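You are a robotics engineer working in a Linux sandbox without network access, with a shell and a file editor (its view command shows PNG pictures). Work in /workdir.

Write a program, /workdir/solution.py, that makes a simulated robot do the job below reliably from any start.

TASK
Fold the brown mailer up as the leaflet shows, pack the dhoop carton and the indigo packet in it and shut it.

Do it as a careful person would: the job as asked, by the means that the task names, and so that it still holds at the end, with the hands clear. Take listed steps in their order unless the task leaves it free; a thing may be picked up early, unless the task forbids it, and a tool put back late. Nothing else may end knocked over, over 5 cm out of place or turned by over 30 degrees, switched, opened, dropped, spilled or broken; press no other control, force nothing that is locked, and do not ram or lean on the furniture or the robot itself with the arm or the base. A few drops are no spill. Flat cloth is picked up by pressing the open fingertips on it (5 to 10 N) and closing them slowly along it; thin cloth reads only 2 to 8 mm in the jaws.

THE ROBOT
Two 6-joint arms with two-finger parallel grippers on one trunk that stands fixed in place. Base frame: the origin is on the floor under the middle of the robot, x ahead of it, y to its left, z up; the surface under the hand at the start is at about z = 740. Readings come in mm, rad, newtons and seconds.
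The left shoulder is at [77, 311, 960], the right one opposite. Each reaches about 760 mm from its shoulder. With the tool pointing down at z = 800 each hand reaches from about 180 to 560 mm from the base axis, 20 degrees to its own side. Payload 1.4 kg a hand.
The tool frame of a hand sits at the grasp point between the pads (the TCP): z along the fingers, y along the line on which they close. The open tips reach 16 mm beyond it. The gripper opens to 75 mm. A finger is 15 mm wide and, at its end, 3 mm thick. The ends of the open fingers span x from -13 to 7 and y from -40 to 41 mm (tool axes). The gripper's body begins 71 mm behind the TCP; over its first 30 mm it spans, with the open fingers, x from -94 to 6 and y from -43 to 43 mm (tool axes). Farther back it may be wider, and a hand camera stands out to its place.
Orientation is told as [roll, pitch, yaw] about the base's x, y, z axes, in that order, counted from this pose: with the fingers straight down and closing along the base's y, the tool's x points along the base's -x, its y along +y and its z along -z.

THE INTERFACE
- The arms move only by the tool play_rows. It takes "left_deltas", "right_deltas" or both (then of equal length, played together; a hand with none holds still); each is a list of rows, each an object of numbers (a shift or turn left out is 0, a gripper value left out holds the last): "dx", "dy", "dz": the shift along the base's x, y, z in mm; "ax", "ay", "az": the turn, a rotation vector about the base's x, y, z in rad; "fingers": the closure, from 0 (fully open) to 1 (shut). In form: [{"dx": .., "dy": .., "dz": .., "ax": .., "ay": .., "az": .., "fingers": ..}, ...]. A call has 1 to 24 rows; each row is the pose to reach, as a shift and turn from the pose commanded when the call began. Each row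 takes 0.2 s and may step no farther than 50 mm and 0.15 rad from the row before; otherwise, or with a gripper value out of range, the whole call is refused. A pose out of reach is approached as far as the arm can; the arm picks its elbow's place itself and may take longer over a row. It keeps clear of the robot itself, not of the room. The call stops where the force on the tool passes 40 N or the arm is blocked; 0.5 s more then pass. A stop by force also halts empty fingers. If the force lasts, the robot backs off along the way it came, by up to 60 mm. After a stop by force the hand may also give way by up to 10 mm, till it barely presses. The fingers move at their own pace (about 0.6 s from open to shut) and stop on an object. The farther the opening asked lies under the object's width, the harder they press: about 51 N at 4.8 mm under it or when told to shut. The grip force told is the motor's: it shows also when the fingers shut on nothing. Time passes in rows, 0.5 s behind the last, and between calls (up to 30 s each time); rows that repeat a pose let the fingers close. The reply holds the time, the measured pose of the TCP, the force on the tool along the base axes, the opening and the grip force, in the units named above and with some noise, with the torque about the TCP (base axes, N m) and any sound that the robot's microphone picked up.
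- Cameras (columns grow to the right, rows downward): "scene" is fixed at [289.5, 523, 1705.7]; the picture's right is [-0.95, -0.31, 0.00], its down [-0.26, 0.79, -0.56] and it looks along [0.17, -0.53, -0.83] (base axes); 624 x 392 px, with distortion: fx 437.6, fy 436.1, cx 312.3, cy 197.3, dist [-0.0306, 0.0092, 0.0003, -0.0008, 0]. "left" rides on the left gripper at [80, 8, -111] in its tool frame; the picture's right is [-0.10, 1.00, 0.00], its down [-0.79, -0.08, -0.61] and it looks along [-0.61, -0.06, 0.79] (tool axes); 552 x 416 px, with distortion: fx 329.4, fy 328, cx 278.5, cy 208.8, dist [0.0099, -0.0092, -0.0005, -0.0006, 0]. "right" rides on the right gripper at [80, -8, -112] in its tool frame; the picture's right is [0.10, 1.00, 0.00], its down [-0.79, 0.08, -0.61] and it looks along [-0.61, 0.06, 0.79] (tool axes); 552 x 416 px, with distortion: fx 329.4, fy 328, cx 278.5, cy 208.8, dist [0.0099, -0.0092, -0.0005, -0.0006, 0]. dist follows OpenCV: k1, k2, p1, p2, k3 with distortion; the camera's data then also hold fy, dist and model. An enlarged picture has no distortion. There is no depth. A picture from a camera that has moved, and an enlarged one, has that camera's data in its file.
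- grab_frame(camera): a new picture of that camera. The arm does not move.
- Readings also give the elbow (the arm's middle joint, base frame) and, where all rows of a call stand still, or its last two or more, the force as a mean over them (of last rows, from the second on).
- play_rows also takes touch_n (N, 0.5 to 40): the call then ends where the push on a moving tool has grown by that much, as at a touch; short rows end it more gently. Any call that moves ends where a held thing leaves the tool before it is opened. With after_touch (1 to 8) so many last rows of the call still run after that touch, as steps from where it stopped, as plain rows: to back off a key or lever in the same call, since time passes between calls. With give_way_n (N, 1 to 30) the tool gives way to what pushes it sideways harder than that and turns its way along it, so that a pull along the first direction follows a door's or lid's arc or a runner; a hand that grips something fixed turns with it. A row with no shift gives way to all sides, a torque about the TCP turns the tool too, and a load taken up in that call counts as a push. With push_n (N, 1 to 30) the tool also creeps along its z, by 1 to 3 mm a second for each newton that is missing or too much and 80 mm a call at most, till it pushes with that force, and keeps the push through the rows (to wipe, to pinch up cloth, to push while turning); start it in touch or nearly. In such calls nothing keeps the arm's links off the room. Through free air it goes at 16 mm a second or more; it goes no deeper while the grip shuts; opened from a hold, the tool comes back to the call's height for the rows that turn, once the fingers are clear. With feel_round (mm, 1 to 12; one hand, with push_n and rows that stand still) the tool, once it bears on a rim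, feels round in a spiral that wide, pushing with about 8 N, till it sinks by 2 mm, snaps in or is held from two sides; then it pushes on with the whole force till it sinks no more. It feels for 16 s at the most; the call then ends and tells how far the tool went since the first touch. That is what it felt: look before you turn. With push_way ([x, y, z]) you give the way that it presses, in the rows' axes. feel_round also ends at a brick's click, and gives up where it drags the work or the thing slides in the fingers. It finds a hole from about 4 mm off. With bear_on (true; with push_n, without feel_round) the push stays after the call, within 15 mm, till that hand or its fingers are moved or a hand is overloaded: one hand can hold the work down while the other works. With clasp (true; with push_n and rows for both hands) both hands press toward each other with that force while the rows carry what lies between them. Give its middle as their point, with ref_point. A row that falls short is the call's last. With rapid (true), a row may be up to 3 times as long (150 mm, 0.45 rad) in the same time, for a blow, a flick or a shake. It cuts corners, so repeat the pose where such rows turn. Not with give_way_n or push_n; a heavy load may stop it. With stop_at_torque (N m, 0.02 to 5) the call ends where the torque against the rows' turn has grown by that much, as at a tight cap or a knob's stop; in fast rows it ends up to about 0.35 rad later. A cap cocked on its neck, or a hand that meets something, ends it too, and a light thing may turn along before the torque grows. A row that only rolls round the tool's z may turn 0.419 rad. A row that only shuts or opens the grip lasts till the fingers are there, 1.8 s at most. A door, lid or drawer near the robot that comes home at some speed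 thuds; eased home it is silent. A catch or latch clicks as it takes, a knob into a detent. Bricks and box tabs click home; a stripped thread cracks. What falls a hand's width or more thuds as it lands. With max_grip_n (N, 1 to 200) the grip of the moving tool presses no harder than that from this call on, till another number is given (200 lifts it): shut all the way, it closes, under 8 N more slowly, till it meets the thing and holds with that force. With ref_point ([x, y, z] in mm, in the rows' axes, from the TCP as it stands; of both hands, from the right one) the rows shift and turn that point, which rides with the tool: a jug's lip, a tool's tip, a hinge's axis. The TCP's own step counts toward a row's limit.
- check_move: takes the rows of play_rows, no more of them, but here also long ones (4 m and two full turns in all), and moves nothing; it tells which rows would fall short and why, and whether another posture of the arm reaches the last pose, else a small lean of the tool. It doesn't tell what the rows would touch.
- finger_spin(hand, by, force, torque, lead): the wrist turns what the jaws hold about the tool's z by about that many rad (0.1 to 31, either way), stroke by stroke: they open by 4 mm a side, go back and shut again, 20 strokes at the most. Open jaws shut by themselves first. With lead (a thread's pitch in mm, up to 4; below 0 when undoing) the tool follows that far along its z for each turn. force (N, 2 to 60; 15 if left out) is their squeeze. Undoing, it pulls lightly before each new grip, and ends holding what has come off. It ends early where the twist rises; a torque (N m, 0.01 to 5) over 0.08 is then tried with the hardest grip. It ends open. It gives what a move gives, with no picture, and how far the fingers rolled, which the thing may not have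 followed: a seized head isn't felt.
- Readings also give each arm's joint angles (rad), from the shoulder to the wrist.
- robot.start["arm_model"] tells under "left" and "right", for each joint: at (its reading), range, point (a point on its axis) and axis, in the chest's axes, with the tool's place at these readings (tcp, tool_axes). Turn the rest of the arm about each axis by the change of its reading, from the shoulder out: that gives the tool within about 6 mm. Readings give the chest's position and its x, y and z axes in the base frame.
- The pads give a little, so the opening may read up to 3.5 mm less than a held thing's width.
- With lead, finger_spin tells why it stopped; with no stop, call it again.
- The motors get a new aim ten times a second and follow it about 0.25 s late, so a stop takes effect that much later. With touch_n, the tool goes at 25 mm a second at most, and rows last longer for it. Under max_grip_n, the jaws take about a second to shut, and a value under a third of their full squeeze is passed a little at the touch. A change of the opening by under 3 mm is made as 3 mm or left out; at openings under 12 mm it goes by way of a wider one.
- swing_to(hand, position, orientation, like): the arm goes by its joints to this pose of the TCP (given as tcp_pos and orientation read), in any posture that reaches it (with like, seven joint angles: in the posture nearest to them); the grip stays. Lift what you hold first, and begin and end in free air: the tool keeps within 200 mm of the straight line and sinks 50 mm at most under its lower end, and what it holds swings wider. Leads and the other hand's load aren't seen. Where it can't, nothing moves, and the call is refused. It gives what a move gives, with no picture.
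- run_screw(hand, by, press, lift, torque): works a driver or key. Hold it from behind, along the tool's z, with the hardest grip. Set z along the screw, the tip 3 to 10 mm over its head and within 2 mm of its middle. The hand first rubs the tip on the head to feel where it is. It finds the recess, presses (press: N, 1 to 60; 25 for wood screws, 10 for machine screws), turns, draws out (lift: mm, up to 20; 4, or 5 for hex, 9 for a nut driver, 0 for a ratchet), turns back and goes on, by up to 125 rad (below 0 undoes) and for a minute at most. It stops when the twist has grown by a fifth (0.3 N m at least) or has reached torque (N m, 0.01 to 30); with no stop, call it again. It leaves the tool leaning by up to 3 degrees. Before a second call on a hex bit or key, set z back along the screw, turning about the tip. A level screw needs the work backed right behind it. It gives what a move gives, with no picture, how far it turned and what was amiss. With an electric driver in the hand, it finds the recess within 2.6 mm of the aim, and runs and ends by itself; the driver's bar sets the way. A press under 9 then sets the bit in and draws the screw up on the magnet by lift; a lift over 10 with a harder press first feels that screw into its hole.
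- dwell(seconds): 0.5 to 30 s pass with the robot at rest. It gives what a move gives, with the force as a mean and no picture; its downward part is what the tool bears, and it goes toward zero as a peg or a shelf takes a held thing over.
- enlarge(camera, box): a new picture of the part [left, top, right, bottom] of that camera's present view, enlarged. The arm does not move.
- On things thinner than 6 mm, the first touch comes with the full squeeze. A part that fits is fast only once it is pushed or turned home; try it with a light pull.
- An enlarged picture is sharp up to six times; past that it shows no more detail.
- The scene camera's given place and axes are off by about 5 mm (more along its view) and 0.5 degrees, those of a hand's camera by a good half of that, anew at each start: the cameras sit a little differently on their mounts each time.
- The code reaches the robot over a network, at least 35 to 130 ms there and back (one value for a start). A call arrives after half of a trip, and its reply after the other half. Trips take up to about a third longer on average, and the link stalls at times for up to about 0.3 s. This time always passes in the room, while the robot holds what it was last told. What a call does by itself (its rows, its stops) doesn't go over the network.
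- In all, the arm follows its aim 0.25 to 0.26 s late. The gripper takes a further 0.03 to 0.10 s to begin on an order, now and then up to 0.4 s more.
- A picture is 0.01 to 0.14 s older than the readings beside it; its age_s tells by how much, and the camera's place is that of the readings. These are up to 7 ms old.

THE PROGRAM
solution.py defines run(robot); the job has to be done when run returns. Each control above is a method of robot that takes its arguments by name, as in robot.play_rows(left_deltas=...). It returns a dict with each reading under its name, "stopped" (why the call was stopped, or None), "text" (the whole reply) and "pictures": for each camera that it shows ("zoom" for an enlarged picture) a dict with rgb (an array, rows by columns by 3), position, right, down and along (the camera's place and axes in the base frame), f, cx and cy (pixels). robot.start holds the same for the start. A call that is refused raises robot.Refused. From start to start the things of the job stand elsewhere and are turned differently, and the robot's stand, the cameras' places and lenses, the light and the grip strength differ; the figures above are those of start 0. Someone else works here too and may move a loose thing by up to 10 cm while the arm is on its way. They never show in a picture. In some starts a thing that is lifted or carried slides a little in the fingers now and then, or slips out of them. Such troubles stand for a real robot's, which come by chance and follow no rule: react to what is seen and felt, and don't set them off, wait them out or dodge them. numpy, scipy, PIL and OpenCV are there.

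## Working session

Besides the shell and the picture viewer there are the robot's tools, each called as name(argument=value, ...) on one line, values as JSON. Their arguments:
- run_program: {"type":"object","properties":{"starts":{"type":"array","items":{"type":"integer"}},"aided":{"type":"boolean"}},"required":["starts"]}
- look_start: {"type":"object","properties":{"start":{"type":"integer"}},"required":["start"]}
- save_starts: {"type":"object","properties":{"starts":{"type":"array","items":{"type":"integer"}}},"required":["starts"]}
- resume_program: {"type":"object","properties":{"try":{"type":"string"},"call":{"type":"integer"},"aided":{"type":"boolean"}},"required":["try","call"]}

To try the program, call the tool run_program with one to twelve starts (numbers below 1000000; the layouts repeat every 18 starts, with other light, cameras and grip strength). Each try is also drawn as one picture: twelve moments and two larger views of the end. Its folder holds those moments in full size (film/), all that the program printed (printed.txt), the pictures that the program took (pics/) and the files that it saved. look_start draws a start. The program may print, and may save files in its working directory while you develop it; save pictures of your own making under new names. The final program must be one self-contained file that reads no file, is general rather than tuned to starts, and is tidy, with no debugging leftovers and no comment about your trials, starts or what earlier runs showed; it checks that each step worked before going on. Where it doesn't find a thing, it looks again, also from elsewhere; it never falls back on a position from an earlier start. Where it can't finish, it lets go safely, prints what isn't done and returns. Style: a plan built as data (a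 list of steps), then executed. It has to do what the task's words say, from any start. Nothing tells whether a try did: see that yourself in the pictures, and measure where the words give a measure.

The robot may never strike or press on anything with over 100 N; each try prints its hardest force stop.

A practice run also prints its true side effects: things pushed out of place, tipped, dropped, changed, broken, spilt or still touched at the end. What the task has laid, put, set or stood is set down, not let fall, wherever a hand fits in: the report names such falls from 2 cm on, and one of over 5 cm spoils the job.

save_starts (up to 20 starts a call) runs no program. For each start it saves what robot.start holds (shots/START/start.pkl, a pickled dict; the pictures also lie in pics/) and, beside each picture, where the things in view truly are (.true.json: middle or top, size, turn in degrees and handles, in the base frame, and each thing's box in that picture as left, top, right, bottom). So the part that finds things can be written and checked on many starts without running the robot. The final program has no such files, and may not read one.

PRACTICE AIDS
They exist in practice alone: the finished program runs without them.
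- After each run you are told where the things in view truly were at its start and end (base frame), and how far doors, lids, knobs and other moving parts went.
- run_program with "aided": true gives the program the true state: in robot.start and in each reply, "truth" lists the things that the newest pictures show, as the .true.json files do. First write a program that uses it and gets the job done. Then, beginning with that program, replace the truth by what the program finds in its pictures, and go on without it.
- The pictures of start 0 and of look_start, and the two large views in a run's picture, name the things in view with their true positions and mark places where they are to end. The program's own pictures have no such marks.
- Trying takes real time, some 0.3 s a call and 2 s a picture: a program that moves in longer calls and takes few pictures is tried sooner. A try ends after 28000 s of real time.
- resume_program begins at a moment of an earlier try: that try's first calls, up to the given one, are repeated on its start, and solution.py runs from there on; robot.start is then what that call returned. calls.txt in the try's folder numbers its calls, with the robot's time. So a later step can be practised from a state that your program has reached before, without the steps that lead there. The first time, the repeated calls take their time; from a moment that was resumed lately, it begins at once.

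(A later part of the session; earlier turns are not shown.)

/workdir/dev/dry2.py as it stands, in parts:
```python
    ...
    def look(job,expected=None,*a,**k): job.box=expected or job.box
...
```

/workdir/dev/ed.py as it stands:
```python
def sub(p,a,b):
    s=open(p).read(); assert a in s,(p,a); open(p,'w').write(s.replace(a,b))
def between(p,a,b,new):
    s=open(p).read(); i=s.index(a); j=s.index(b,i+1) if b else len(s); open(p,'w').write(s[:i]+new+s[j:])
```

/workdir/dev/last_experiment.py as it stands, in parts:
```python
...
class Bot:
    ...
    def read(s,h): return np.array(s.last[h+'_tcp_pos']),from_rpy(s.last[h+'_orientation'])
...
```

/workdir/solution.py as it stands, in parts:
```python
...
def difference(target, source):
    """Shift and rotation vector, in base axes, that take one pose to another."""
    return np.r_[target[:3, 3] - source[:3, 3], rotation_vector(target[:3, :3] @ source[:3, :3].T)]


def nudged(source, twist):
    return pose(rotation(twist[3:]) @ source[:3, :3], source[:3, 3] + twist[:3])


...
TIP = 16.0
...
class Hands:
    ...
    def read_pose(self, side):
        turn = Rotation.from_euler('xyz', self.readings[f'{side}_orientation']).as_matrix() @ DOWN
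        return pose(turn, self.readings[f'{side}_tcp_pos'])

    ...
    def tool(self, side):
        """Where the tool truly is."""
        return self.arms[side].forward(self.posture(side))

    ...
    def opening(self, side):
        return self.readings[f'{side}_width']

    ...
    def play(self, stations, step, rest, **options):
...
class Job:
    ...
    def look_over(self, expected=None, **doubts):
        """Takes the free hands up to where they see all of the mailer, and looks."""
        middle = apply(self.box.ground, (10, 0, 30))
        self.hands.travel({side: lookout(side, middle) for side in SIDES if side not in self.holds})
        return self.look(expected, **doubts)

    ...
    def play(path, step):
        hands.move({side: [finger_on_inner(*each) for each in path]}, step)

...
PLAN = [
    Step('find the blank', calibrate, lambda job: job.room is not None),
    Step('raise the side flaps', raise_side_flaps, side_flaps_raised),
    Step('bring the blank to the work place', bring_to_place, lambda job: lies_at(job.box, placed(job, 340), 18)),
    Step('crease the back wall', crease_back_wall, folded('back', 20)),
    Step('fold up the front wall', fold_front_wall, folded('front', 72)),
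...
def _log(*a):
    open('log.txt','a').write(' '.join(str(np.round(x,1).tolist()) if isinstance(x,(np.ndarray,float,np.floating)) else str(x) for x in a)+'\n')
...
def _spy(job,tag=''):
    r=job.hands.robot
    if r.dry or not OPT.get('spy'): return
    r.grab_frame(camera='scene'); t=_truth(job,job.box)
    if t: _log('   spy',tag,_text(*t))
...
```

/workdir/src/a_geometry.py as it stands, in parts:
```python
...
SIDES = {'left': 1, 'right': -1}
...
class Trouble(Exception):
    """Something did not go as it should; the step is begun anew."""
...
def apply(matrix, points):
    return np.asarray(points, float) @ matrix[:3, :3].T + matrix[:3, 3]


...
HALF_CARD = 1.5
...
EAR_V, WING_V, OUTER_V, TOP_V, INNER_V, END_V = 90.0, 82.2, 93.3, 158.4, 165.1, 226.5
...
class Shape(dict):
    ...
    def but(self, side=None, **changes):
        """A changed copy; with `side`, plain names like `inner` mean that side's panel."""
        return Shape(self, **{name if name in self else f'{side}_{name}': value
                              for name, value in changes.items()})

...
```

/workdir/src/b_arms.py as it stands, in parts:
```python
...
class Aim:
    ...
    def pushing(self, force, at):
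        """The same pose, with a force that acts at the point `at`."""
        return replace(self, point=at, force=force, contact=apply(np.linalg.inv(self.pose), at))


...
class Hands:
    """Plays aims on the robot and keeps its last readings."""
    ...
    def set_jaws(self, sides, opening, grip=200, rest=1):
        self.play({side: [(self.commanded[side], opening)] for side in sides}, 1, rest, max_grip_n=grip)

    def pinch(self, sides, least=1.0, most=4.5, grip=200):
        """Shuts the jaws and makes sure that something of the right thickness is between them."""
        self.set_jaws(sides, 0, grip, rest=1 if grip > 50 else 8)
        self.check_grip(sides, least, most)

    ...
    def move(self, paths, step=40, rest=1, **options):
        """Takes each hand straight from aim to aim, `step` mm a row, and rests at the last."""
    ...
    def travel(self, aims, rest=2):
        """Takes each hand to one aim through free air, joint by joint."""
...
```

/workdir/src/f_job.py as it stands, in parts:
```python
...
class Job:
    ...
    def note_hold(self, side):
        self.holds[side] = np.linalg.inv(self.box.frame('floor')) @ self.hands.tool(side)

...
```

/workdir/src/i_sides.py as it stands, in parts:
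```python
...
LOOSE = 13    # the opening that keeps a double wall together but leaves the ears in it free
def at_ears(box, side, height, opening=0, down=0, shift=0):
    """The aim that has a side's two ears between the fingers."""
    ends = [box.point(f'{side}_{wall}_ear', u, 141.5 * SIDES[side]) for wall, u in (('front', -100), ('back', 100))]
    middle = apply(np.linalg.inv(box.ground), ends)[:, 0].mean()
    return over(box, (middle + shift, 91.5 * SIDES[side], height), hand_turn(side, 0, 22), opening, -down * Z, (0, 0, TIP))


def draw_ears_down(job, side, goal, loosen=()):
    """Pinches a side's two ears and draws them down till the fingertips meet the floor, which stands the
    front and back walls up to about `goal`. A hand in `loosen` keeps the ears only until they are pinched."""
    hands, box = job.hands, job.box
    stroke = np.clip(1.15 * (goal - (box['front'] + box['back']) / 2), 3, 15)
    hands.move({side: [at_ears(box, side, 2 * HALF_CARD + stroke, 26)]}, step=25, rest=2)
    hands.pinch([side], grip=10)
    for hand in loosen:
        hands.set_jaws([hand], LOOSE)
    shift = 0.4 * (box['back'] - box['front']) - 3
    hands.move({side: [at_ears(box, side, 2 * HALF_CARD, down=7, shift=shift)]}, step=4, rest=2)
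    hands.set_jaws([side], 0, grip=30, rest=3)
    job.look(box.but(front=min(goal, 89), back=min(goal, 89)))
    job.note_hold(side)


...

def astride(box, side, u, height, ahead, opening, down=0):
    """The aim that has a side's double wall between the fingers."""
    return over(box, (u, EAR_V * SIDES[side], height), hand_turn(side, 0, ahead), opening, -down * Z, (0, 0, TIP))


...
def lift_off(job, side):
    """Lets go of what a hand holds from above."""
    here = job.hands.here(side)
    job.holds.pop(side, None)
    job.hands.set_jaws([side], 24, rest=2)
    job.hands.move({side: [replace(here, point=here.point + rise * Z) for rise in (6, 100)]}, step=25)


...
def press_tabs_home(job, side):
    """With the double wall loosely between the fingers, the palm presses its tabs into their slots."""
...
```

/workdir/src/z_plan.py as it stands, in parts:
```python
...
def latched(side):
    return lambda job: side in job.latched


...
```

```bash
cd /workdir && ./lg 055 xxx | head -50
```

```text
### runs/055_start5
== fold the left side wall call 161 t=358 real 0
    mv 162 fold_side r [-38, -87, 196] e [-1, 0, 2] F [-8, 0, -2] w74.8
 look 164 fold_side q0.86 n556 err[0.4 1.5 1.1] 388,-3,-0 y2.3 p-0 r-0 F=76 B=76 L=-38(+9) lfe=86 lbe=86 lt=7(-7) li=58(+9) rfe=86(+3) rbe=86(-5)
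    mv 165 fold_side/clamp_ears r [0, -92, 108] e [0, 0, -2] F [2, 1, -1] w26.2
    mv 166 fold_side/clamp_ears r [0, -91, 72] e [0, 1, 3] F [1, -1, 2] w26.2
    mv 167 clamp_ears/draw_ears_down r [0, -90, 17] e [0, 2, 3] F [0, -1, 1] w26.2
    mv 168 draw_ears_down/pinch r [0, -90, 16] e [0, 2, 1] F [1, 0, 1] w2.5
    mv 169 clamp_ears/draw_ears_down r [1, -90, 10] e [23, 12, 23] F [0, 0, 10] w2.7
    mv 170 clamp_ears/draw_ears_down r [0, -90, 10] e [23, 12, 23] F [-1, -1, 10] w2.3
 look 172 clamp_ears/draw_ears_down q0.74 n305 err[-0.4 3.8 0.8] 388,-2,-0 y2.4 p-0 r-0 F=82 B=80(+3) lfe=86(-3) lbe=86 lt=7(-7) li=58(+10) rfe=87 rbe=87(-7) ri=34(+3)
    mv 173 fold_side/raise_outer_wall l [0, 90, 99] e [-2, 15, 11] F [-2, 3, 4] w2.1
   spy wait 388,-3,-0 y2.4 p-0 r0 F=82 B=80 lfe=88 lbe=88 lo=84 li=23 rfe=88 rbe=88 ri=34
    mv 176 fold_side/raise_outer_wall l [2, 149, 77] e [1, 0, -1] F [3, -1, -1] w2.1
    mv 177 fold_side/raise_outer_wall l [1, 148, 77] e [0, -1, -1] F [0, 0, 0] w51.7
    mv 178 fold_side/raise_outer_wall l [-5, 161, 129] e [-1, 1, -3] F [0, -1, -1] w51.7
    mv 179 fold_side/raise_outer_wall l [-24, 93, 194] e [2, 1, -1] F [-1, 0, 0] w74.8
 look 181 fold_side/raise_outer_wall q0.81 n376 err[-1.3 3.4 0.9] 389,-3,-0 y2.2 p0 r0 F=82 B=80 L=-38(+10) lfe=86 li=34 rfe=87 rbe=87(-4) ri=34(+3)
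    mv 182 fold_side/roll_inner_wall l [-10, 218, 142] e [-2, -2, 1] F [2, 1, 0] w51.7
    mv 183 fold_side/roll_inner_wall l [-6, 176, 43] e [-1, 0, 0] F [1, 1, -2] w51.7
    mv 184 fold_side/roll_inner_wall l [-8, 115, 67] e [-2, 5, -1] F [-2, 1, 0] w51.7
    mv 185 fold_side/roll_inner_wall l [-8, 105, 64] e [8, 0, 15] F [-1, 3, 7] w51.9
    mv 186 fold_side/roll_inner_wall l [-8, 102, 60] e [15, -6, 23] F [0, 3, 9] w51.9
    mv 187 fold_side/roll_inner_wall l [-8, 99, 53] e [18, -13, 26] F [1, 2, 8] w52.1
    mv 188 fold_side/roll_inner_wall l [-9, 99, 45] e [17, -18, 25] F [1, 0, 6] w52.1
    mv 189 fold_side/roll_inner_wall l [-8, 100, 39] e [19, -23, 27] F [0, -2, 7] w52.3
    mv 190 fold_side/roll_inner_wall l [-9, 81, 55] e [-1, 1, 4] F [-1, 1, 1] w51.7
    mv 191 fold_side/roll_inner_wall l [-8, 77, 48] e [2, -4, 11] F [-1, 2, 3] w39.9
    mv 192 fold_side/roll_inner_wall l [-7, 80, 36] e [4, -3, 8] F [-1, 0, 2] w30.2
    mv 193 fold_side/roll_inner_wall l [-7, 82, 29] e [5, -4, 8] F [-2, 2, 3] w23.9
    mv 194 fold_side/roll_inner_wall l [-6, 87, 26] e [6, -6, 8] F [-1, 1, 2] w15.3
    mv 195 fold_side/roll_inner_wall l [-6, 89, 26] e [2, -1, 0] F [-1, 1, 0] w8.4
 look 197 fold_side/roll_inner_wall q0.74 n150 err[-0.0 1.8 0.9] 389,-2,0 y1.9 p-0 r0 F=83 B=81(-3) lfe=90(-5) lo=90 lt=67(-4) li=112 rfe=87 rbe=87 ri=34(+4)
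  >> 198 fold_side stopped in row 1 (right hand): the force on the tool passed its limit at 40 N (the readings are from after the stop); the commanded pose is now the measured one
CRASH n.py", line 1349, in fold_side
    hands.set_jaws([other], 26)
    ~~~~~~~~~~~~~~^^^^^^^^^^^^^
  File "solution.py", line 374, in set_jaws
    self.play({side: [(self.commanded[side], opening)] for side in sides}, 1, rest, max_grip_n=grip)
    ~~~~~~~~~^^^^^^^^^^^^^^^^^^^^^^^^^^^^^^^^^^^^^^^^^^^^^^^^^^^^^^^^^^^^^^^^^^^^^^^^^^^^^^^^^^^^^^^
  File "solution.py", line 1587, in _play
    _play0(s,stations,*a,**k)
    ~~~~~~^^^^^^^^^^^^^^^^^^^
  File "solution.py", line 428, in play
    raise Trouble(reply['stopped'])
<run_path>.Trouble: stopped in row 1 (right hand): the force on the tool passed its limit at 40 N (the readings are from after the stop); the commanded pose is now the measured one

end real 117
```

```bash
cd /workdir && cat > /tmp/e.py <<'EOF'
exec(open('dev/ed.py').read())
p='src/i_sides.py'
between(p,'def draw_ears_down','def astride','''def draw_ears_down(job, side, force, loosen=()):
    """Pinches a side's two ears and draws them down, which stands the front and back walls up.
    A hand in `loosen` keeps the ears only until they are pinched."""
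    hands, box = job.hands, job.box
    hands.move({side: [at_ears(box, side, 17, 26)]}, step=25, rest=2)
    hands.pinch([side], grip=10)
    for hand in loosen:
        hands.set_jaws([hand], LOOSE)
    shift = 0.4 * (box['back'] - box['front']) - 2
    hands.move({side: [at_ears(box, side, 2 * HALF_CARD, down=force, shift=shift)]}, step=5, rest=2)
    hands.set_jaws([side], 0, grip=30, rest=3)
    job.look(box.but(front=min(89, box['front'] + 8), back=min(89, box['back'] + 8)))
    job.note_hold(side)


def clamp_ears(job, side):
    """Holds the front and back walls nearly upright, but not so far in that they are in the inner wall's way."""
    hands = job.hands
    hands.travel({side: at_ears(job.box, side, 110, 26)})
    hands.move({side: [at_ears(job.box, side, 70, 26)]}, rest=0)
    draw_ears_down(job, side, 7)
    for height in (6, 9, 12):
        if max(job.box['front'], job.box['back']) > 90:
            hands.move({side: [at_ears(job.box, side, height, down=3)]}, rest=2)
            job.look()


''')
sub(p,'''        hands.set_jaws([other], 26)
        job.look()
        draw_ears_down(job, other, 92, loosen=[side])
''','''        hands.release(other, 26)
        job.look()
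        draw_ears_down(job, other, 14, loosen=[side])
''')
sub(p,'''    here = job.hands.here(side)
    job.holds.pop(side, None)
    job.hands.set_jaws([side], 24, rest=2)
''','''    job.holds.pop(side, None)
    job.hands.release(side, 24)
    here = job.hands.here(side)
''')
p='src/b_arms.py'
sub(p,'''    def pinch(self''','''    def release(self, side, opening):
        """Takes the push off a hand, so that it doesn't jump, and opens it."""
        self.move({side: [self.here(side)]}, step=10)
        self.set_jaws([side], opening, rest=2)

    def pinch(self''')
EOF
python3 /tmp/e.py; export OMP_NUM_THREADS=1; ./b "runs/052:left side" spy=1 moves=1 stop=wings && python3 dev/dry2.py 5 -v
```

```text
resume runs/052_start5 161 fold the left side wall
--- 5: 88 calls 
```

resume_program(try="runs/052_start5", call=161, aided=true)

```text
start 5: the program ran to its end; ended at 447 s after 54 calls; force stops 0; side effects: order box right front ear is still touched; order box right back ear is still touched; order box left side is still touched; order box left inner is still touched; picture: runs/056_start5/film.png
truly, at the start (base frame, mm): brown mailer middle [393.0, 37.0, 741.0], turned -84.0 degrees; dhoop carton middle [391.0, 367.0, 749.0], turned 173.0 degrees; brown mailer inside top [397.0, 37.0, 743.0], turned -84.0 degrees; indigo packet middle [427.0, -303.0, 751.0], turned -109.0 degrees; brown mailer left wall top middle [376.0, 198.0, 741.0], turned to 0.0 degrees (shut 90.0, open 0.0); brown mailer left inner wall middle [373.0, 233.0, 741.0], turned to 0.0 degrees (shut 90.0, open 0.0); brown mailer left outer wall middle [380.0, 162.0, 741.0], turned to -0.0 degrees (shut 90.0, open 0.0); brown mailer left front ear middle [294.0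, 142.0, 741.0], turned to -0.0 degrees (shut 90.0, open 0.0); brown mailer right front ear middle [317.0, -86.0, 741.0], turned to -0.0 degrees (shut 90.0, open 0.0); brown mailer left back ear middle [468.0, 160.0, 741.0], turned to 0.0 degrees (shut 90.0, open 0.0); brown mailer front wall middle [304.0, 28.0, 741.0], turned to 0.0 degrees (shut 90.0, open 0.0); brown mailer right outer wall middle [406.0, -88.0, 741.0], turned to -0.0 degrees (shut 90.0, open 0.0); brown mailer right wall top middle [409.0, -124.0, 741.0], turned to 0.0 degrees (shut 90.0, open 0.0); brown mailer right inner wall middle [413.0, -159.0, 741.0], turned to 0.0 degrees (shut 90.0, open 0.0); brown mailer back wall middle [481.0, 46.0, 741.0], turned to -0.0 degrees (shut 90.0, open 0.0); brown mailer left lid wing middle [558.0, 161.0, 741.0], turned to 0.0 degrees (shut 90.0, open 0.0)
truly, at the end (base frame, mm): brown mailer middle [389.0, -3.0, 743.0], turned -89.0 degrees; dhoop carton middle [391.0, 367.0, 749.0], turned 173.0 degrees; brown mailer inside top [393.0, -3.0, 745.0], turned -89.0 degrees; brown mailer left inner wall middle [387.0, 81.0, 781.0], turned to 112.2 degrees (shut 90.0, open 0.0); brown mailer left outer wall middle [386.0, 90.0, 778.0], turned to 89.8 degrees (shut 90.0, open 0.0); brown mailer left wall top middle [386.0, 86.0, 812.0], turned to 62.1 degrees (shut 90.0, open 0.0); brown mailer right front ear middle [359.0, -95.0, 773.0], turned to 88.2 degrees (shut 90.0, open 0.0); brown mailer left front ear middle [355.0, 86.0, 776.0], turned to 89.5 degrees (shut 90.0, open 0.0); brown mailer right back ear middle [423.0, -93.0, 773.0], turned to 88.5 degrees (shut 90.0, open 0.0); brown mailer right outer wall middle [392.0, -129.0, 742.0], turned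 to 1.1 degrees (shut 90.0, open 0.0); brown mailer right wall top middle [392.0, -165.0, 742.0], turned to 1.2 degrees (shut 90.0, open 0.0); brown mailer right inner wall middle [393.0, -194.0, 760.0], turned to 34.0 degrees (shut 90.0, open 0.0); brown mailer back wall middle [445.0, -2.0, 776.0], turned to 89.3 degrees (shut 90.0, open 0.0); brown mailer front wall middle [332.0, -5.0, 775.0], turned to 90.1 degrees (shut 90.0, open 0.0); brown mailer left lid wing middle [478.0, 103.0, 853.0], turned to -1.4 degrees (shut 90.0, open 0.0); brown mailer right lid wing middle [483.0, -109.0, 849.0], turned to -1.4 degrees (shut 90.0, open 0.0)
truly, parts that move: brown mailer left wall top turns from 90 (shut) to 0 (open) degrees: 0 at the start, -1 to 70.4 on the way, 62.1 at the end; brown mailer left inner wall turns from 90 (shut) to 0 (open) degrees: 0 at the start, 0 to 117.8 on the way, 112.2 at the end; brown mailer left outer wall turns from 90 (shut) to 0 (open) degrees: -0 at the start, -0 to 92.8 on the way, 89.8 at the end; brown mailer left front ear turns from 90 (shut) to 0 (open) degrees: -0 at the start, -0 to 110.9 on the way, 89.5 at the end; brown mailer right front ear turns from 90 (shut) to 0 (open) degrees: -0 at the start, -0 to 88.2 on the way, 88.2 at the end; brown mailer left back ear turns from 90 (shut) to 0 (open) degrees: 0 at the start, 0 to 105.1 on the way, 89.5 at the end; brown mailer front wall turns from 90 (shut) to 0 (open) degrees: 0 at the start, 0 to 90.1 on the way, 90.1 at the end; brown mailer right outer wall turns from 90 (shut) to 0 (open) degrees: -0 at the start, -0 to 1.1 on the way, 1.1 at the end
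CRASH Trouble('the tabs did not click home')
```

```bash
cd /workdir && ./lg -1 'mv.*(raise_outer|roll_inner)' | head -70
```

```text
### runs/056_start5
== fold the left side wall call 161 t=358 real 0
    mv 162 fold_side r [-38, -87, 196] e [-1, 0, 2] F [-8, 0, -2] w74.8
 look 164 fold_side q0.86 n556 err[0.4 1.5 1.1] 388,-3,-0 y2.3 p-0 r-0 F=76 B=76 L=-38(+9) lfe=86 lbe=86 lt=7(-7) li=58(+9) rfe=86(+3) rbe=86(-5)
    mv 165 fold_side/clamp_ears r [0, -93, 108] e [0, -1, -2] F [1, 0, -1] w26.2
    mv 166 fold_side/clamp_ears r [1, -91, 73] e [1, 1, 3] F [1, -1, 2] w26.2
    mv 167 clamp_ears/draw_ears_down r [0, -89, 20] e [0, 2, 3] F [1, 0, 1] w26.2
    mv 168 draw_ears_down/pinch r [1, -90, 18] e [1, 1, 1] F [1, 0, 0] w2.3
    mv 169 clamp_ears/draw_ears_down r [1, -90, 13] e [22, 12, 26] F [0, -1, 11] w2.7
    mv 170 clamp_ears/draw_ears_down r [1, -91, 12] e [23, 12, 25] F [-1, -1, 13] w2.5
 look 172 clamp_ears/draw_ears_down q0.74 n265 err[-0.2 2.2 0.8] 388,-2,-0 y2.4 p0 r0 F=82 B=79 lfe=86(-4) lbe=86 lt=7(-7) li=58(+9) rfe=87(+3) rbe=87(-8) ri=34(+3)
   spy wait 388,-3,-0 y2.4 p-0 r0 F=82 B=79 lfe=89 lbe=88 lo=86 li=22 rfe=87 rbe=87 ri=34
 look 181 fold_side/raise_outer_wall q0.83 n302 err[-1.1 1.9 0.9] 388,-2,-0 y2.3 p-0 r0 F=82 B=79 L=-38(+12) li=34 rfe=87 rbe=87 ri=34(+3)
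 look 197 fold_side/roll_inner_wall q0.69 n175 err[0.3 2.5 0.6] 388,-3,0 y2.4 p0 r0 F=83 B=81(-3) lfe=90(-4) lbe=90 lo=90(+5) lt=62 li=118(-7) rfe=87 rbe=87 ri=34(+4)
    mv 198 fold_side/release r [2, -91, 12] e [1, 1, 1] F [1, 0, 0] w2.5
    mv 199 fold_side/release r [2, -91, 12] e [1, 1, 1] F [0, -1, 1] w26.5
 look 201 fold_side q0.72 n214 err[0.5 1.4 1.1] 388,-3,0 y2.4 p0 r-0 F=83 B=81(-5) lfe=90(-5) lbe=90 lo=90(+3) lt=62 li=118(-7) rfe=86 rbe=86 ri=34(+5)
    mv 202 fold_side/draw_ears_down r [4, -91, 16] e [0, 1, -1] F [-1, -1, 0] w26.5
    mv 203 draw_ears_down/pinch r [3, -91, 16] e [0, 1, -1] F [-2, 0, 1] w2.5
    mv 204 fold_side/draw_ears_down l [-5, 88, 29] e [3, -2, 3] F [0, -1, 0] w12.8
    mv 205 fold_side/draw_ears_down r [0, -90, 8] e [42, 23, 36] F [0, -2, 15] w2.5
    mv 206 fold_side/draw_ears_down r [-1, -90, 8] e [42, 23, 35] F [0, 0, 14] w2.5
 look 208 fold_side/draw_ears_down q0.79 n186 err[0.5 1.8 0.5] 388,-3,0 y1.8 p-0 r0 F=88 B=87(-4) lfe=90(-5) lbe=90 lo=90(+6) lt=58 li=116(-6) rfe=88 rbe=88 ri=34(+4)
    mv 209 fold_side/press_tabs_home l [-7, 88, 28] e [3, -2, 2] F [0, 0, 1] w13.0
    mv 210 fold_side/press_tabs_home l [19, 90, 27] e [-5, -1, -5] F [0, -2, -1] w13.0
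    mv 211 fold_side/press_tabs_home l [20, 90, 20] e [4, -6, 6] F [1, -4, -1] w12.8
    mv 212 fold_side/press_tabs_home l [19, 90, 18] e [16, -16, 21] F [-1, 0, 9] w12.8
    mv 213 fold_side/press_tabs_home l [18, 90, 16] e [36, -29, 41] F [-4, 1, 17] w13.0
    mv 214 fold_side/press_tabs_home l [17, 90, 13] e [56, -44, 57] F [-3, 2, 27] w12.8
    mv 215 fold_side/press_tabs_home l [11, 89, 35] e [1, -1, -1] F [2, -1, -1] w13.0
CRASH Traceback (most recent call last):
  File "solution.py", line 1621, in run
    try: _run0(_Proxy(robot))
         ~~~~~^^^^^^^^^^^^^^^
  File "solution.py", line 1515, in run
    if not carry_out(job, step):
           ~~~~~~~~~^^^^^^^^^^^
  File "solution.py", line 1612, in carry_out
    return _carry0(job,step)
  File "solution.py", line 1508, in carry_out
    step.act(job)
    ~~~~~~~~^^^^^
  File "solution.py", line 1356, in fold_side
    press_tabs_home(job, side)
    ~~~~~~~~~~~~~~~^^^^^^^^^^^
  File "solution.py", line 1336, in press_tabs_home
    raise Trouble('the tabs did not click home')
<run_path>.Trouble: the tabs did not click home

end real 219
```

```bash
cd /workdir && cat > /tmp/e.py <<'EOF'
exec(open('dev/ed.py').read())
p='src/i_sides.py'
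between(p,'def press_tabs_home','def fold_side','''def press_tabs_home(job, side):
    """A light pinch keeps the inner wall over its slots, while the palm presses its tabs into them."""
    hands, box = job.hands, job.box

    def palm(height, down):
        return astride(box, side, 25, height, 45, None).pushing(-down * Z, apply(box.ground, (-33, EAR_V * SIDES[side], 68)))

    hands.set_jaws([side], LOOSE, rest=2)
    for _ in range(3):
        hands.move({side: [palm(28, 0)]}, step=8)
        hands.set_jaws([side], 0, grip=4, rest=6)
        hands.move({side: [palm(22, 4), palm(19, 10)]}, step=6, rest=2)
        hands.move({side: [palm(15, 22)]}, step=6, rest=2)
        if hands.clicks < 2:
            hands.set_jaws([side], 0, grip=30, rest=4)
        hands.set_jaws([side], LOOSE, rest=3)
        if hands.clicks >= 2:
            break
    hands.move({side: [palm(24, 0), astride(box, side, 10, 36, 30, LOOSE)]}, step=15)
    if hands.clicks < 2:
        raise Trouble('the tabs did not click home')
    job.latched.add(side)
    job.box = box.but(side, top=87, inner=93)


''')
EOF
python3 /tmp/e.py; export OMP_NUM_THREADS=1; ./b "runs/052:left side" spy=2 in=press_tabs moves=1 stop=wings && python3 dev/dry2.py 5 -v
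```

```text
resume runs/052_start5 161 fold the left side wall
--- 5: 88 calls 
```

resume_program(try="runs/052_start5", call=161, aided=true)

```text
start 5: the program ran to its end; ended at 580 s after 149 calls; force stops 0; side effects: none; picture: runs/057_start5/film.png
truly, at the start (base frame, mm): brown mailer middle [393.0, 37.0, 741.0], turned -84.0 degrees; dhoop carton middle [391.0, 367.0, 749.0], turned 173.0 degrees; brown mailer inside top [397.0, 37.0, 743.0], turned -84.0 degrees; indigo packet middle [427.0, -303.0, 751.0], turned -109.0 degrees; brown mailer left wall top middle [376.0, 198.0, 741.0], turned to 0.0 degrees (shut 90.0, open 0.0); brown mailer left inner wall middle [373.0, 233.0, 741.0], turned to 0.0 degrees (shut 90.0, open 0.0); brown mailer left outer wall middle [380.0, 162.0, 741.0], turned to -0.0 degrees (shut 90.0, open 0.0); brown mailer left front ear middle [294.0, 142.0, 741.0], turned to -0.0 degrees (shut 90.0, open 0.0); brown mailer right front ear middle [317.0, -86.0, 741.0], turned to -0.0 degrees (shut 90.0, open 0.0); brown mailer left back ear middle [468.0, 160.0, 741.0], turned to 0.0 degrees (shut 90.0, open 0.0); brown mailer front wall middle [304.0, 28.0, 741.0], turned to 0.0 degrees (shut 90.0, open 0.0); brown mailer right outer wall middle [406.0, -88.0, 741.0], turned to -0.0 degrees (shut 90.0, open 0.0); brown mailer right wall top middle [409.0, -124.0, 741.0], turned to 0.0 degrees (shut 90.0, open 0.0); brown mailer right inner wall middle [413.0, -159.0, 741.0], turned to 0.0 degrees (shut 90.0, open 0.0); brown mailer back wall middle [481.0, 46.0, 741.0], turned to -0.0 degrees (shut 90.0, open 0.0); brown mailer left lid wing middle [558.0, 161.0, 741.0], turned to 0.0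 degrees (shut 90.0, open 0.0)
truly, at the end (base frame, mm): brown mailer middle [391.0, -1.0, 741.0], turned -89.0 degrees; dhoop carton middle [391.0, 367.0, 749.0], turned 173.0 degrees; brown mailer inside top [395.0, -1.0, 743.0], turned -89.0 degrees; indigo packet middle [427.0, -303.0, 751.0], turned -109.0 degrees; brown mailer left wall top middle [389.0, 89.0, 807.0], turned to 87.1 degrees (shut 90.0, open 0.0); brown mailer right wall top middle [393.0, -91.0, 807.0], turned to 88.8 degrees (shut 90.0, open 0.0); brown mailer left lid wing middle [481.0, 107.0, 849.0], turned to -1.3 degrees (shut 90.0, open 0.0); brown mailer right lid wing middle [486.0, -105.0, 849.0], turned to -1.4 degrees (shut 90.0, open 0.0); brown mailer left inner wall middle [389.0, 86.0, 775.0], turned to 92.2 degrees (shut 90.0, open 0.0); brown mailer left front ear middle [357.0, 89.0, 773.0], turned to 89.5 degrees (shut 90.0, open 0.0); brown mailer left outer wall middle [389.0, 93.0, 774.0], turned to 89.6 degrees (shut 90.0, open 0.0); brown mailer right front ear middle [361.0, -91.0, 773.0], turned to 89.5 degrees (shut 90.0, open 0.0); brown mailer right inner wall middle [393.0, -87.0, 775.0], turned to 90.6 degrees (shut 90.0, open 0.0); brown mailer right outer wall middle [393.0, -94.0, 774.0], turned to 89.6 degrees (shut 90.0, open 0.0); brown mailer lid middle [483.0, 1.0, 849.0], turned to -38.3 degrees (shut 90.0, open 0.0); brown mailer left back ear middle [421.0, 90.0, 773.0], turned to 89.5 degrees (shut 90.0, open 0.0)
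truly, parts that move: brown mailer left wall top turns from 90 (shut) to 0 (open) degrees: 0 at the start, -1.1 to 90.9 on the way, 87.1 at the end; brown mailer left inner wall turns from 90 (shut) to 0 (open) degrees: 0 at the start, 0 to 123.7 on the way, 92.2 at the end; brown mailer left outer wall turns from 90 (shut) to 0 (open) degrees: -0 at the start, -0 to 93.8 on the way, 89.6 at the end; brown mailer left front ear turns from 90 (shut) to 0 (open) degrees: -0 at the start, -0 to 109.8 on the way, 89.5 at the end; brown mailer right front ear turns from 90 (shut) to 0 (open) degrees: -0 at the start, -0 to 90.1 on the way, 89.5 at the end; brown mailer left back ear turns from 90 (shut) to 0 (open) degrees: 0 at the start, 0 to 107.7 on the way, 89.5 at the end; brown mailer front wall turns from 90 (shut) to 0 (open) degrees: 0 at the start, 0 to 89.2 on the way, 89.2 at the end; brown mailer right outer wall turns from 90 (shut) to 0 (open) degrees: -0 at the start, -0 to 90.4 on the way, 89.6 at the end
```

```bash
cd /workdir && ./lg -1 'mv.*(raise_outer|roll_inner|clamp|draw_ears)' | head -70
```

```text
### runs/057_start5
== fold the left side wall call 161 t=358 real 0
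    mv 162 fold_side r [-38, -87, 196] e [-1, 0, 2] F [-8, 0, -2] w74.8
 look 164 fold_side q0.86 n556 err[0.4 1.5 1.1] 388,-3,-0 y2.3 p-0 r-0 F=76 B=76 L=-38(+9) lfe=86 lbe=86 lt=7(-7) li=58(+9) rfe=86(+3) rbe=86(-5)
 look 172 clamp_ears/draw_ears_down q0.73 n268 err[-0.3 2.5 0.8] 388,-2,-0 y2.4 p-0 r0 F=79 B=77 lfe=86(-4) lbe=86 lt=7(-7) li=58(+9) rfe=87 rbe=86(-6) ri=34(+3)
   spy wait 388,-2,-0 y2.7 p0 r-0 F=79 B=77 lfe=88 lbe=88 lo=86 li=21 rfe=87 rbe=86 ri=34
 look 181 fold_side/raise_outer_wall q0.85 n312 err[-1.1 2.4 0.8] 388,-2,-0 y2.3 p0 r0 F=79 B=77(-3) L=-38(+12) lfe=86 li=34 rfe=86 rbe=86 ri=34(+3)
  >> 194 fold_side/roll_inner_wall stopped in row 2 (left hand): the held thing left the tool; the commanded pose is now the measured one
 look 198 fold_side/roll_inner_wall q0.73 n214 err[0.2 1.3 1.1] 389,-1,0 y2.1 p0 r-0 F=80 B=79 lfe=90(-5) lbe=90 lo=90 lt=55(+8) li=124(-10) rfe=81(+5) rbe=80(+6) ri=34(+5)
    mv 199 fold_side/release r [1, -96, 15] e [0, -1, -1] F [-2, -4, 1] w2.3
    mv 200 fold_side/release r [0, -96, 15] e [-1, -1, -1] F [-2, -1, 1] w26.2
 look 202 fold_side q0.62 n220 err[0.3 1.1 1.2] 389,-1,0 y1.9 p0 r-0 F=81 B=80(-3) lfe=90(-5) lbe=90 lo=90(+5) lt=57(+6) li=123(-11) rfe=79(+4) rbe=78(+7) ri=34(+5)
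 look 209 fold_side/draw_ears_down q0.68 n224 err[-1.6 2.8 1.4] 389,-0,0 y1.9 p0 r0 F=81 B=81(-3) lfe=90(-4) lbe=90 lo=90(+7) lt=52(+9) li=120(-11) rfe=85 rbe=85 ri=34(+4)
   spy  389,-0,0 y1.9 p0 r0 F=81 B=81 lfe=90 lbe=90 lo=90 lt=52 li=120 rfe=85 rbe=85 ri=34
    mv 211 fold_side/press_tabs_home l [-4, 87, 33] e [4, 0, 7] F [0, 1, 0] w13.4
   spy  390,-0,0 y1.7 p-0 r0 F=81 B=81 lfe=90 lbe=90 lo=90 lt=55 li=120 rfe=84 rbe=84 ri=34
    mv 213 fold_side/press_tabs_home l [14, 89, 21] e [-10, -2, -7] F [-2, -1, 0] w13.2
   spy  391,0,0 y1.2 p-0 r0 F=82 B=81 lfe=90 lbe=90 lo=90 lt=58 li=121 rfe=84 rbe=84 ri=34
    mv 215 fold_side/press_tabs_home l [16, 91, 22] e [-8, 0, -6] F [-2, 0, 0] w8.4
   spy  391,-0,-0 y1.2 p-0 r0 F=82 B=81 lfe=90 lbe=90 lo=90 lt=60 li=120 rfe=84 rbe=84 ri=34
    mv 217 fold_side/press_tabs_home l [16, 91, 19] e [18, -18, 28] F [-7, 3, 16] w8.6
   spy  391,-0,-0 y1.2 p0 r0 F=82 B=81 lfe=90 lbe=90 lo=90 lt=61 li=119 rfe=84 rbe=84 ri=34
    mv 219 fold_side/press_tabs_home l [12, 92, 12] e [51, -42, 54] F [-10, 2, 27] w8.6
   spy  391,-0,-0 y1.2 p0 r0 F=82 B=81 lfe=90 lbe=90 lo=90 lt=61 li=119 rfe=84 rbe=84 ri=34
    mv 221 fold_side/press_tabs_home l [13, 92, 12] e [51, -42, 53] F [-9, 3, 26] w8.6
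   spy  391,-0,-0 y1.2 p0 r0 F=82 B=82 lfe=90 lbe=90 lo=90 lt=66 li=111 rfe=83 rbe=83 ri=34
    mv 223 fold_side/press_tabs_home l [12, 91, 12] e [51, -43, 53] F [-8, 0, 26] w12.8
   spy  391,0,0 y1.1 p0 r0 F=84 B=83 lfe=90 lo=90 lt=61 li=115 rfe=81 rbe=81 ri=34
    mv 225 fold_side/press_tabs_home l [20, 89, 20] e [-5, -1, -7] F [-1, 1, -1] w12.8
   spy  391,0,0 y1.0 p-0 r0 F=84 B=83 lfe=90 lo=90 lt=61 li=118 rfe=80 rbe=81 ri=34
    mv 227 fold_side/press_tabs_home l [21, 90, 21] e [-4, 0, -7] F [-1, 1, 0] w8.4
   spy  391,0,-0 y1.0 p0 r0 F=84 B=83 lfe=90 lo=90 lt=62 li=118 rfe=80 rbe=81 ri=34
    mv 229 fold_side/press_tabs_home l [19, 91, 18] e [22, -18, 27] F [-4, 2, 14] w8.4
   spy  391,0,-0 y1.0 p0 r0 F=84 B=83 lfe=90 lo=90 lt=62 li=118 rfe=80 rbe=80 ri=34
    mv 231 fold_side/press_tabs_home l [16, 92, 12] e [54, -42, 53] F [-8, 4, 27] w8.4
   spy  391,0,-0 y1.0 p0 r0 F=84 B=83 lfe=90 lo=90 lt=62 li=117 rfe=80 rbe=80 ri=34
    mv 233 fold_side/press_tabs_home l [16, 92, 12] e [54, -42, 53] F [-7, 3, 28] w8.4
   spy  391,0,-0 y1.0 p-0 r0 F=84 B=84 lfe=90 lo=90 lt=70 li=107 rfe=80 rbe=80 ri=34
    mv 235 fold_side/press_tabs_home l [16, 90, 12] e [55, -43, 54] F [-5, 2, 26] w12.6
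   spy  391,0,0 y1.0 p0 r0 F=85 B=84 lfe=90 lo=90 lt=64 li=112 rfe=79 rbe=79 ri=34
    mv 237 fold_side/press_tabs_home l [20, 88, 22] e [-5, -2, -6] F [0, 0, -1] w12.6
   spy  391,0,1 y1.0 p0 r0 F=85 B=84 lfe=90 lo=90 lt=65 li=115 rfe=78 rbe=79 ri=34
    mv 239 fold_side/press_tabs_home l [21, 90, 23] e [-4, 0, -5] F [0, 0, 1] w9.0
   spy  392,0,-0 y1.1 p-0 r0 F=86 B=84 lfe=90 lo=90 lt=68 li=112 rfe=78 rbe=78 ri=34
    mv 241 fold_side/press_tabs_home l [20, 91, 17] e [23, -18, 27] F [-2, 1, 12] w9.2
  >> 242 fold_side/press_tabs_home heard: click, click
   spy  392,0,-0 y1.1 p0 r0 F=86 B=85 lfe=90 lo=90 lt=81 li=99 rfe=77 rbe=78 ri=34
    mv 243 fold_side/press_tabs_home l [18, 91, 14] e [57, -43, 55] F [-4, 1, 25] w9.4
   spy  392,0,-0 y1.1 p0 r0 F=86 B=85 lfe=90 lo=90 lt=91 li=89 rfe=77 rbe=77 ri=34
    mv 245 fold_side/press_tabs_home l [18, 89, 12] e [57, -44, 53] F [-1, 0, 23] w13.4
   spy  391,1,1 y1.1 p-0 r0 F=87 B=86 lfe=90 lo=90 lt=90 li=89 rfe=76 rbe=76 ri=34
    mv 247 fold_side/press_tabs_home l [10, 91, 31] e [0, 1, -5] F [0, 1, -2] w13.4
    mv 248 lift_off/release r [2, -101, 10] e [1, 0, 1] F [-1, -2, 1] w2.9
    mv 249 lift_off/release r [2, -100, 10] e [1, 0, 1] F [-1, -1, 3] w23.9
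    mv 250 fold_side/lift_off r [-1, -103, 107] e [-3, -2, -3] F [5, 2, -2] w23.9
    mv 251 lift_off/release l [10, 90, 32] e [1, -1, 0] F [-2, 0, 1] w13.4
    mv 252 lift_off/release l [10, 90, 32] e [0, 0, 0] F [-1, 1, 1] w24.4
    mv 253 fold_side/lift_off l [9, 92, 128] e [-1, 1, -4] F [1, 0, -1] w24.4
    mv 254 fold_side l [-26, 91, 193] e [0, -1, -2] F [-2, 0, -1] w75.0 r [-39, -87, 195] e [-3, 0, 0] F [-1, 0, -1] w74.8
 look 256 fold_side q0.80 n611 err[0.5 0.4 1.0] 390,1,-0 y1.3 p0 r0 F=88 L=-38(+12) lfe=90(+3) lbe=90(+5) lo=90 lt=90 li=89(+10) rfe=75(+5) rbe=75(+4)
== fold the right side wall call 256 t=497 real 299
    mv 257 fold_side/hold_wall l [-1, 90, 107] e [0, 0, -3] F [2, -1, 1] w35.9
    mv 258 fold_side/hold_wall l [9, 89, 37] e [-1, -1, 1] F [0, 0, 1] w35.9
    mv 259 hold_wall/pinch l [8, 90, 35] e [-2, 0, -1] F [0, 0, 1] w8.8
   spy wait 389,3,-0 y0.4 p0 r0 B=87 lfe=90 lbe=90 lo=90 lt=89 li=92 rfe=88 rbe=88 ro=82 ri=25
 look 271 fold_side/raise_outer_wall q0.85 n332 err[-0.9 1.2 1.2] 391,2,0 y1.1 p0 r0 F=87 B=87(-4) L=-38(+12) lfe=90 lbe=90(+4) lo=90(-3) lt=89 li=92(+6) rfe=86(+6) ri=34
 look 287 fold_side/roll_inner_wall q0.69 n138 err[1.8 1.6 1.6] 390,1,0 y1.0 p0 r0 F=87 B=87(-7) lfe=90(+3) lbe=90(+3) lo=90(-4) lt=88(-6) li=92 rfe=90(+3) rbe=90(-10) ro=90 rt=72(-6) ri=109(+6)
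   spy  390,1,0 y1.0 p0 r0 F=87 B=87 lfe=90 lbe=90 lo=90 lt=88 li=92 rfe=90 rbe=90 ro=90 rt=70 ri=109
    mv 289 fold_side/press_tabs_home r [-12, -87, 28] e [-2, 1, 2] F [-1, -2, 0] w12.6
   spy  391,0,0 y1.2 p0 r0 F=87 B=87 lfe=90 lbe=90 lo=90 lt=88 li=92 rfe=90 rbe=90 ro=90 rt=69 ri=109
```

```bash
cd /workdir && ./lg 057 'mv.*(raise_outer|roll_inner|clamp|draw_ears)' | tail -22; ./lg 052 | sed -n 1,32p | cut -c1-170
```

```text
    mv 291 fold_side/press_tabs_home r [23, -89, 25] e [-2, 1, -2] F [1, 1, 1] w12.6
   spy  391,-0,0 y1.2 p-0 r0 F=87 B=87 lfe=90 lbe=90 lo=90 lt=88 li=92 rfe=90 rbe=90 ro=90 rt=69 ri=110
    mv 293 fold_side/press_tabs_home r [23, -88, 25] e [-2, 2, -2] F [1, 0, 0] w9.9
  >> 294 fold_side/press_tabs_home heard: click, click
   spy  391,-0,0 y1.2 p0 r0 F=89 B=89 lfe=90 lbe=90 lo=90 lt=88 li=92 rfe=90 rbe=90 ro=90 rt=80 ri=100
    mv 295 fold_side/press_tabs_home r [21, -91, 15] e [27, 18, 26] F [-2, 0, 9] w9.4
   spy  391,-0,0 y1.2 p-0 r0 F=89 B=89 lfe=90 lbe=90 lo=90 lt=88 li=92 rfe=90 rbe=90 ro=90 rt=81 ri=100
    mv 297 fold_side/press_tabs_home r [18, -93, 12] e [64, 41, 55] F [-1, 0, 25] w8.6
   spy  391,-0,0 y1.2 p0 r0 F=89 B=89 lfe=90 lbe=90 lo=90 lt=88 li=92 rfe=90 rbe=90 ro=90 rt=88 ri=91
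    mv 299 fold_side/press_tabs_home r [19, -92, 11] e [64, 42, 55] F [-2, 0, 23] w12.6
   spy  391,-1,0 y1.2 p0 r0 F=89 B=89 lfe=90 lbe=90 lo=90 lt=88 li=92 rfe=90 rbe=90 ro=90 rt=89 ri=91
    mv 301 fold_side/press_tabs_home r [7, -90, 34] e [-3, 0, -2] F [0, 0, -1] w12.6
    mv 302 lift_off/release l [7, 89, 35] e [0, 0, 0] F [0, 0, 1] w8.8
    mv 303 lift_off/release l [7, 89, 35] e [0, 0, 0] F [-1, 0, 0] w23.9
    mv 304 fold_side/lift_off l [5, 93, 130] e [-2, 3, -5] F [0, 1, 0] w23.9
    mv 305 lift_off/release r [6, -89, 34] e [-1, 1, 0] F [2, 2, -2] w12.6
    mv 306 lift_off/release r [6, -90, 33] e [-1, 1, 0] F [0, 1, -1] w23.7
    mv 307 fold_side/lift_off r [2, -89, 128] e [-4, 0, -6] F [1, 1, -1] w23.7
    mv 308 fold_side l [-27, 91, 194] e [0, 0, -1] F [-3, 0, 0] w74.5 r [-38, -87, 193] e [-2, 0, -2] F [-2, 0, -1] w75.0
 look 310 fold_side q0.84 n688 err[1.6 2.8 1.2] 391,-1,-0 y1.2 p0 r0 L=-38(+9) lfe=90(+3) lbe=90(+4) lo=90 lt=87 li=92 rfe=90(+4) ro=90 rt=89 ri=91
stopped
end real 465
### runs/052_start5
== find the blank call 0 t=0 real 0
 cal 18 [2.2, 3.4, 2.1, 2.0, 2.4, 1.6, 3.1, 3.5, 2.8, 2.5, 1.6, 1.9, 2.6, 2.3, 1.3, 2.2, 3.2, 1.9] {'left': [-0.4, -0.2, 0.4, 0.7, 1.2, 1.6], 'right': [1.5, -0.2, 0.3, -1
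== raise the side flaps call 38 t=64 real 50
 look 41 raise_side_flaps q0.95 n351 err[-1.0 3.3 1.0] 393,37,-0 y5.9 p0 r-0 
 look 44 raise_side_flaps q0.94 n277 err[0.2 3.2 1.1] 393,37,-0 y5.8 p-0 r-0 
 look 51 raise_side_flaps q0.94 n334 err[-1.8 3.7 1.1] 390,37,0 y5.9 p0 r-0 li=28(+4) ri=24
== bring the blank to the work place call 51 t=82 real 69
 look 60 bring_to_place q0.89 n325 err[-1.4 2.7 1.1] 359,8,0 y-0.7 p-0 r0 li=29(+7) ri=30(+5)
== crease the back wall call 60 t=97 real 88
   spy wait 251,-2,2 y-1.2 p66 r-0 lo=-4 lt=6 li=62 ro=-4 rt=7 ri=62
== fold up the front wall call 67 t=120 real 132
   spy wait 359,-4,1 y-2.9 p1 r1 F=139 B=30 lfe=-6 lo=-2 li=34 rfe=-6 rt=6 ri=59
 look 82 fold_front_wall q0.68 n238 err[-1.6 5.2 1.0] 354,-4,0 y-1.2 p0 r0 F=83 B=30 li=33(+3) rt=7(-7) ri=59
== fold up the back wall call 82 t=159 real 219
   spy wait 386,-2,-0 y0.0 p-0 r0 B=144 L=-72 lbe=-17 lw=-2 li=33 ri=34
 look 99 fold_back_wall q0.86 n596 err[-1.6 2.0 1.1] 389,-3,-0 y1.7 p0 r-0 F=82 L=-35 lbe=-5 li=33(+6) rbe=-5 ri=34
== fold in the left back ear call 99 t=202 real 296
 look 105 fold_ear q0.80 n560 err[-0.6 4.7 1.0] 388,-3,0 y2.5 p0 r0 F=82 B=77 L=-35 lbe=-5 rbe=-5 rt=5(-5) ri=60(+8)
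   spy wait 388,-3,0 y2.4 p-0 r-0 F=82 B=85 L=-37 lbe=145 rbe=-4 rt=6 ri=59
 look 117 fold_ear q0.80 n573 err[-0.5 5.2 1.1] 388,-3,-0 y2.5 p-0 r0 F=82 B=77 L=-37(+5) lbe=86(+3) rbe=-4 rt=6(-6) ri=59(+8)
== fold in the left front ear call 117 t=245 real 372
   spy wait 389,-2,1 y2.1 p0 r-0 F=84 B=77 lfe=145 lbe=86 li=33 rbe=-4 rt=7 ri=59
 look 129 fold_ear q0.85 n610 err[-0.2 4.0 1.0] 388,-2,0 y2.2 p0 r0 F=78 B=77 L=-37(+7) lfe=86 lbe=86 rbe=-4 rt=6(-6) ri=59(+9)
== fold in the right back ear call 129 t=279 real 437
 look 137 fold_ear q0.77 n520 err[0.1 1.4 1.0] 389,-2,-0 y2.3 p-0 r0 F=78 B=76 L=-37(+7) lfe=86 lbe=86 lt=6(-6) li=59(+8) rbe=-4
   spy wait 388,-2,0 y2.3 p-0 r0 F=78 B=85 L=-38 lfe=86 lbe=86 lt=7 li=59 rbe=145
 look 149 fold_ear q0.78 n540 err[0.0 0.6 1.0] 388,-2,-0 y2.3 p-0 r-0 F=78 B=76 L=-38(+9) lfe=86 lbe=86 lt=6(-6) li=59(+8) rbe=86
== fold in the right front ear call 149 t=325 real 528
   spy wait 389,-2,1 y2.4 p-0 r0 F=84 B=76 lfe=86 lbe=86 lt=7 li=59 rfe=145 rbe=86 ri=34
 look 161 fold_ear q0.87 n563 err[0.4 1.4 1.1] 388,-3,-0 y2.3 p0 r-0 F=76 B=76 L=-38(+9) lfe=86 lbe=86 lt=7(-7) li=58(+9) rfe=86(+3) rbe=86(-4)
== fold the left side wall call 161 t=358 real 589
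```

```bash
cd /workdir && cat > dev/x1.py <<'EOF'
def _exp(job):
    hands=job.hands; side='right'; job.look_over(); box=job.box
    hands.travel({side: at_ears(box, side, 110, 26)})
    hands.move({side: [at_ears(box, side, 70, 26)]}, rest=0)
    def st(tag):
        _log(tag,apply(np.linalg.inv(box.ground)@hands.tool(side),(0,0,TIP)),'e',(hands.read_pose(side)-hands.commanded[side])[:3,3].round(),'F',np.round(hands.readings[side+'_ft_force']),'w',hands.opening(side),'g',hands.readings[side+'_grip_force']); _spy(job)
    for grip in (4,7,10):
        hands.move({side: [at_ears(box, side, 17, 26)]}, step=25, rest=2)
        hands.pinch([side], grip=grip); st('grip %d'%grip)
        aim=at_ears(box,side,3,down=6); hands.move({side:[aim]},step=5,rest=2); st(' ff')
        for k in range(5):
            miss=difference(aim.pose,hands.tool(side)); miss[3:]=0
            hands.play({side:[(nudged(hands.commanded[side],miss),None)]},4,2); st(' servo')
        hands.release(side,26); st(' released')
    raise _Stop
for _s in PLAN:
    if 'left side' in _s.name: _s.act=_exp
EOF
./b "runs/052:left side" spy=1 && cat dev/x1.py >> solution.py
```

```text
resume runs/052_start5 161 fold the left side wall
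```

resume_program(try="runs/052_start5", call=161, aided=true)

```text
start 5: the program ran to its end; ended at 417 s after 59 calls; force stops 0; side effects: order box left inner is still touched; picture: runs/058_start5/film.png
truly, at the start (base frame, mm): brown mailer middle [393.0, 37.0, 741.0], turned -84.0 degrees; dhoop carton middle [391.0, 367.0, 749.0], turned 173.0 degrees; brown mailer inside top [397.0, 37.0, 743.0], turned -84.0 degrees; indigo packet middle [427.0, -303.0, 751.0], turned -109.0 degrees; brown mailer left wall top middle [376.0, 198.0, 741.0], turned to 0.0 degrees (shut 90.0, open 0.0); brown mailer left inner wall middle [373.0, 233.0, 741.0], turned to 0.0 degrees (shut 90.0, open 0.0); brown mailer left outer wall middle [380.0, 162.0, 741.0], turned to -0.0 degrees (shut 90.0, open 0.0); brown mailer left front ear middle [294.0, 142.0, 741.0], turned to -0.0 degrees (shut 90.0, open 0.0); brown mailer right front ear middle [317.0, -86.0, 741.0], turned to -0.0 degrees (shut 90.0, open 0.0); brown mailer left back ear middle [468.0, 160.0, 741.0], turned to 0.0 degrees (shut 90.0, open 0.0); brown mailer front wall middle [304.0, 28.0, 741.0], turned to 0.0 degrees (shut 90.0, open 0.0); brown mailer right outer wall middle [406.0, -88.0, 741.0], turned to -0.0 degrees (shut 90.0, open 0.0); brown mailer right wall top middle [409.0, -124.0, 741.0], turned to 0.0 degrees (shut 90.0, open 0.0); brown mailer right inner wall middle [413.0, -159.0, 741.0], turned to 0.0 degrees (shut 90.0, open 0.0); brown mailer back wall middle [481.0, 46.0, 741.0], turned to -0.0 degrees (shut 90.0, open 0.0); brown mailer left lid wing middle [558.0, 161.0, 741.0], turned to 0.0 degrees (shut 90.0, open 0.0)
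truly, at the end (base frame, mm): brown mailer middle [386.0, -3.0, 742.0], turned -88.0 degrees; dhoop carton middle [391.0, 367.0, 749.0], turned 173.0 degrees; brown mailer inside top [390.0, -3.0, 743.0], turned -88.0 degrees; brown mailer left inner wall middle [380.0, 176.0, 771.0], turned to 58.5 degrees (shut 90.0, open 0.0); brown mailer right front ear middle [354.0, -95.0, 775.0], turned to 86.5 degrees (shut 90.0, open 0.0); brown mailer right outer wall middle [390.0, -129.0, 742.0], turned to 0.0 degrees (shut 90.0, open 0.0); brown mailer left wall top middle [381.0, 159.0, 742.0], turned to 6.4 degrees (shut 90.0, open 0.0); brown mailer right back ear middle [427.0, -93.0, 777.0], turned to 86.3 degrees (shut 90.0, open 0.0); brown mailer left outer wall middle [382.0, 123.0, 741.0], turned to -0.0 degrees (shut 90.0, open 0.0); brown mailer right wall top middle [391.0, -165.0, 742.0], turned to 1.2 degrees (shut 90.0, open 0.0); brown mailer left front ear middle [348.0, 88.0, 775.0], turned to 86.2 degrees (shut 90.0, open 0.0); brown mailer right inner wall middle [392.0, -194.0, 760.0], turned to 34.0 degrees (shut 90.0, open 0.0); brown mailer left back ear middle [421.0, 90.0, 777.0], turned to 86.3 degrees (shut 90.0, open 0.0); brown mailer front wall middle [326.0, -5.0, 773.0], turned to 83.1 degrees (shut 90.0, open 0.0); brown mailer back wall middle [449.0, -1.0, 774.0], turned to 79.1 degrees (shut 90.0, open 0.0); brown mailer left lid wing middle [493.0, 107.0, 841.0], turned to -1.4 degrees (shut 90.0, open 0.0)
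truly, parts that move: brown mailer left wall top turns from 90 (shut) to 0 (open) degrees: 0 at the start, 0 to 6.8 on the way, 6.4 at the end; brown mailer left inner wall turns from 90 (shut) to 0 (open) degrees: 0 at the start, 0 to 58.5 on the way, 58.5 at the end; brown mailer left outer wall turns from 90 (shut) to 0 (open) degrees: -0 at the start, -0 to 0.1 on the way, -0 at the end; brown mailer left front ear turns from 90 (shut) to 0 (open) degrees: -0 at the start, -0 to 86.3 on the way, 86.2 at the end; brown mailer right front ear turns from 90 (shut) to 0 (open) degrees: -0 at the start, -0 to 87.1 on the way, 86.5 at the end; brown mailer left back ear turns from 90 (shut) to 0 (open) degrees: 0 at the start, 0 to 86.3 on the way, 86.3 at the end; brown mailer front wall turns from 90 (shut) to 0 (open) degrees: 0 at the start, 0 to 92.4 on the way, 83.1 at the end; brown mailer right outer wall turns from 90 (shut) to 0 (open) degrees: -0 at the start, -0 to 0.6 on the way, 0 at the end
```

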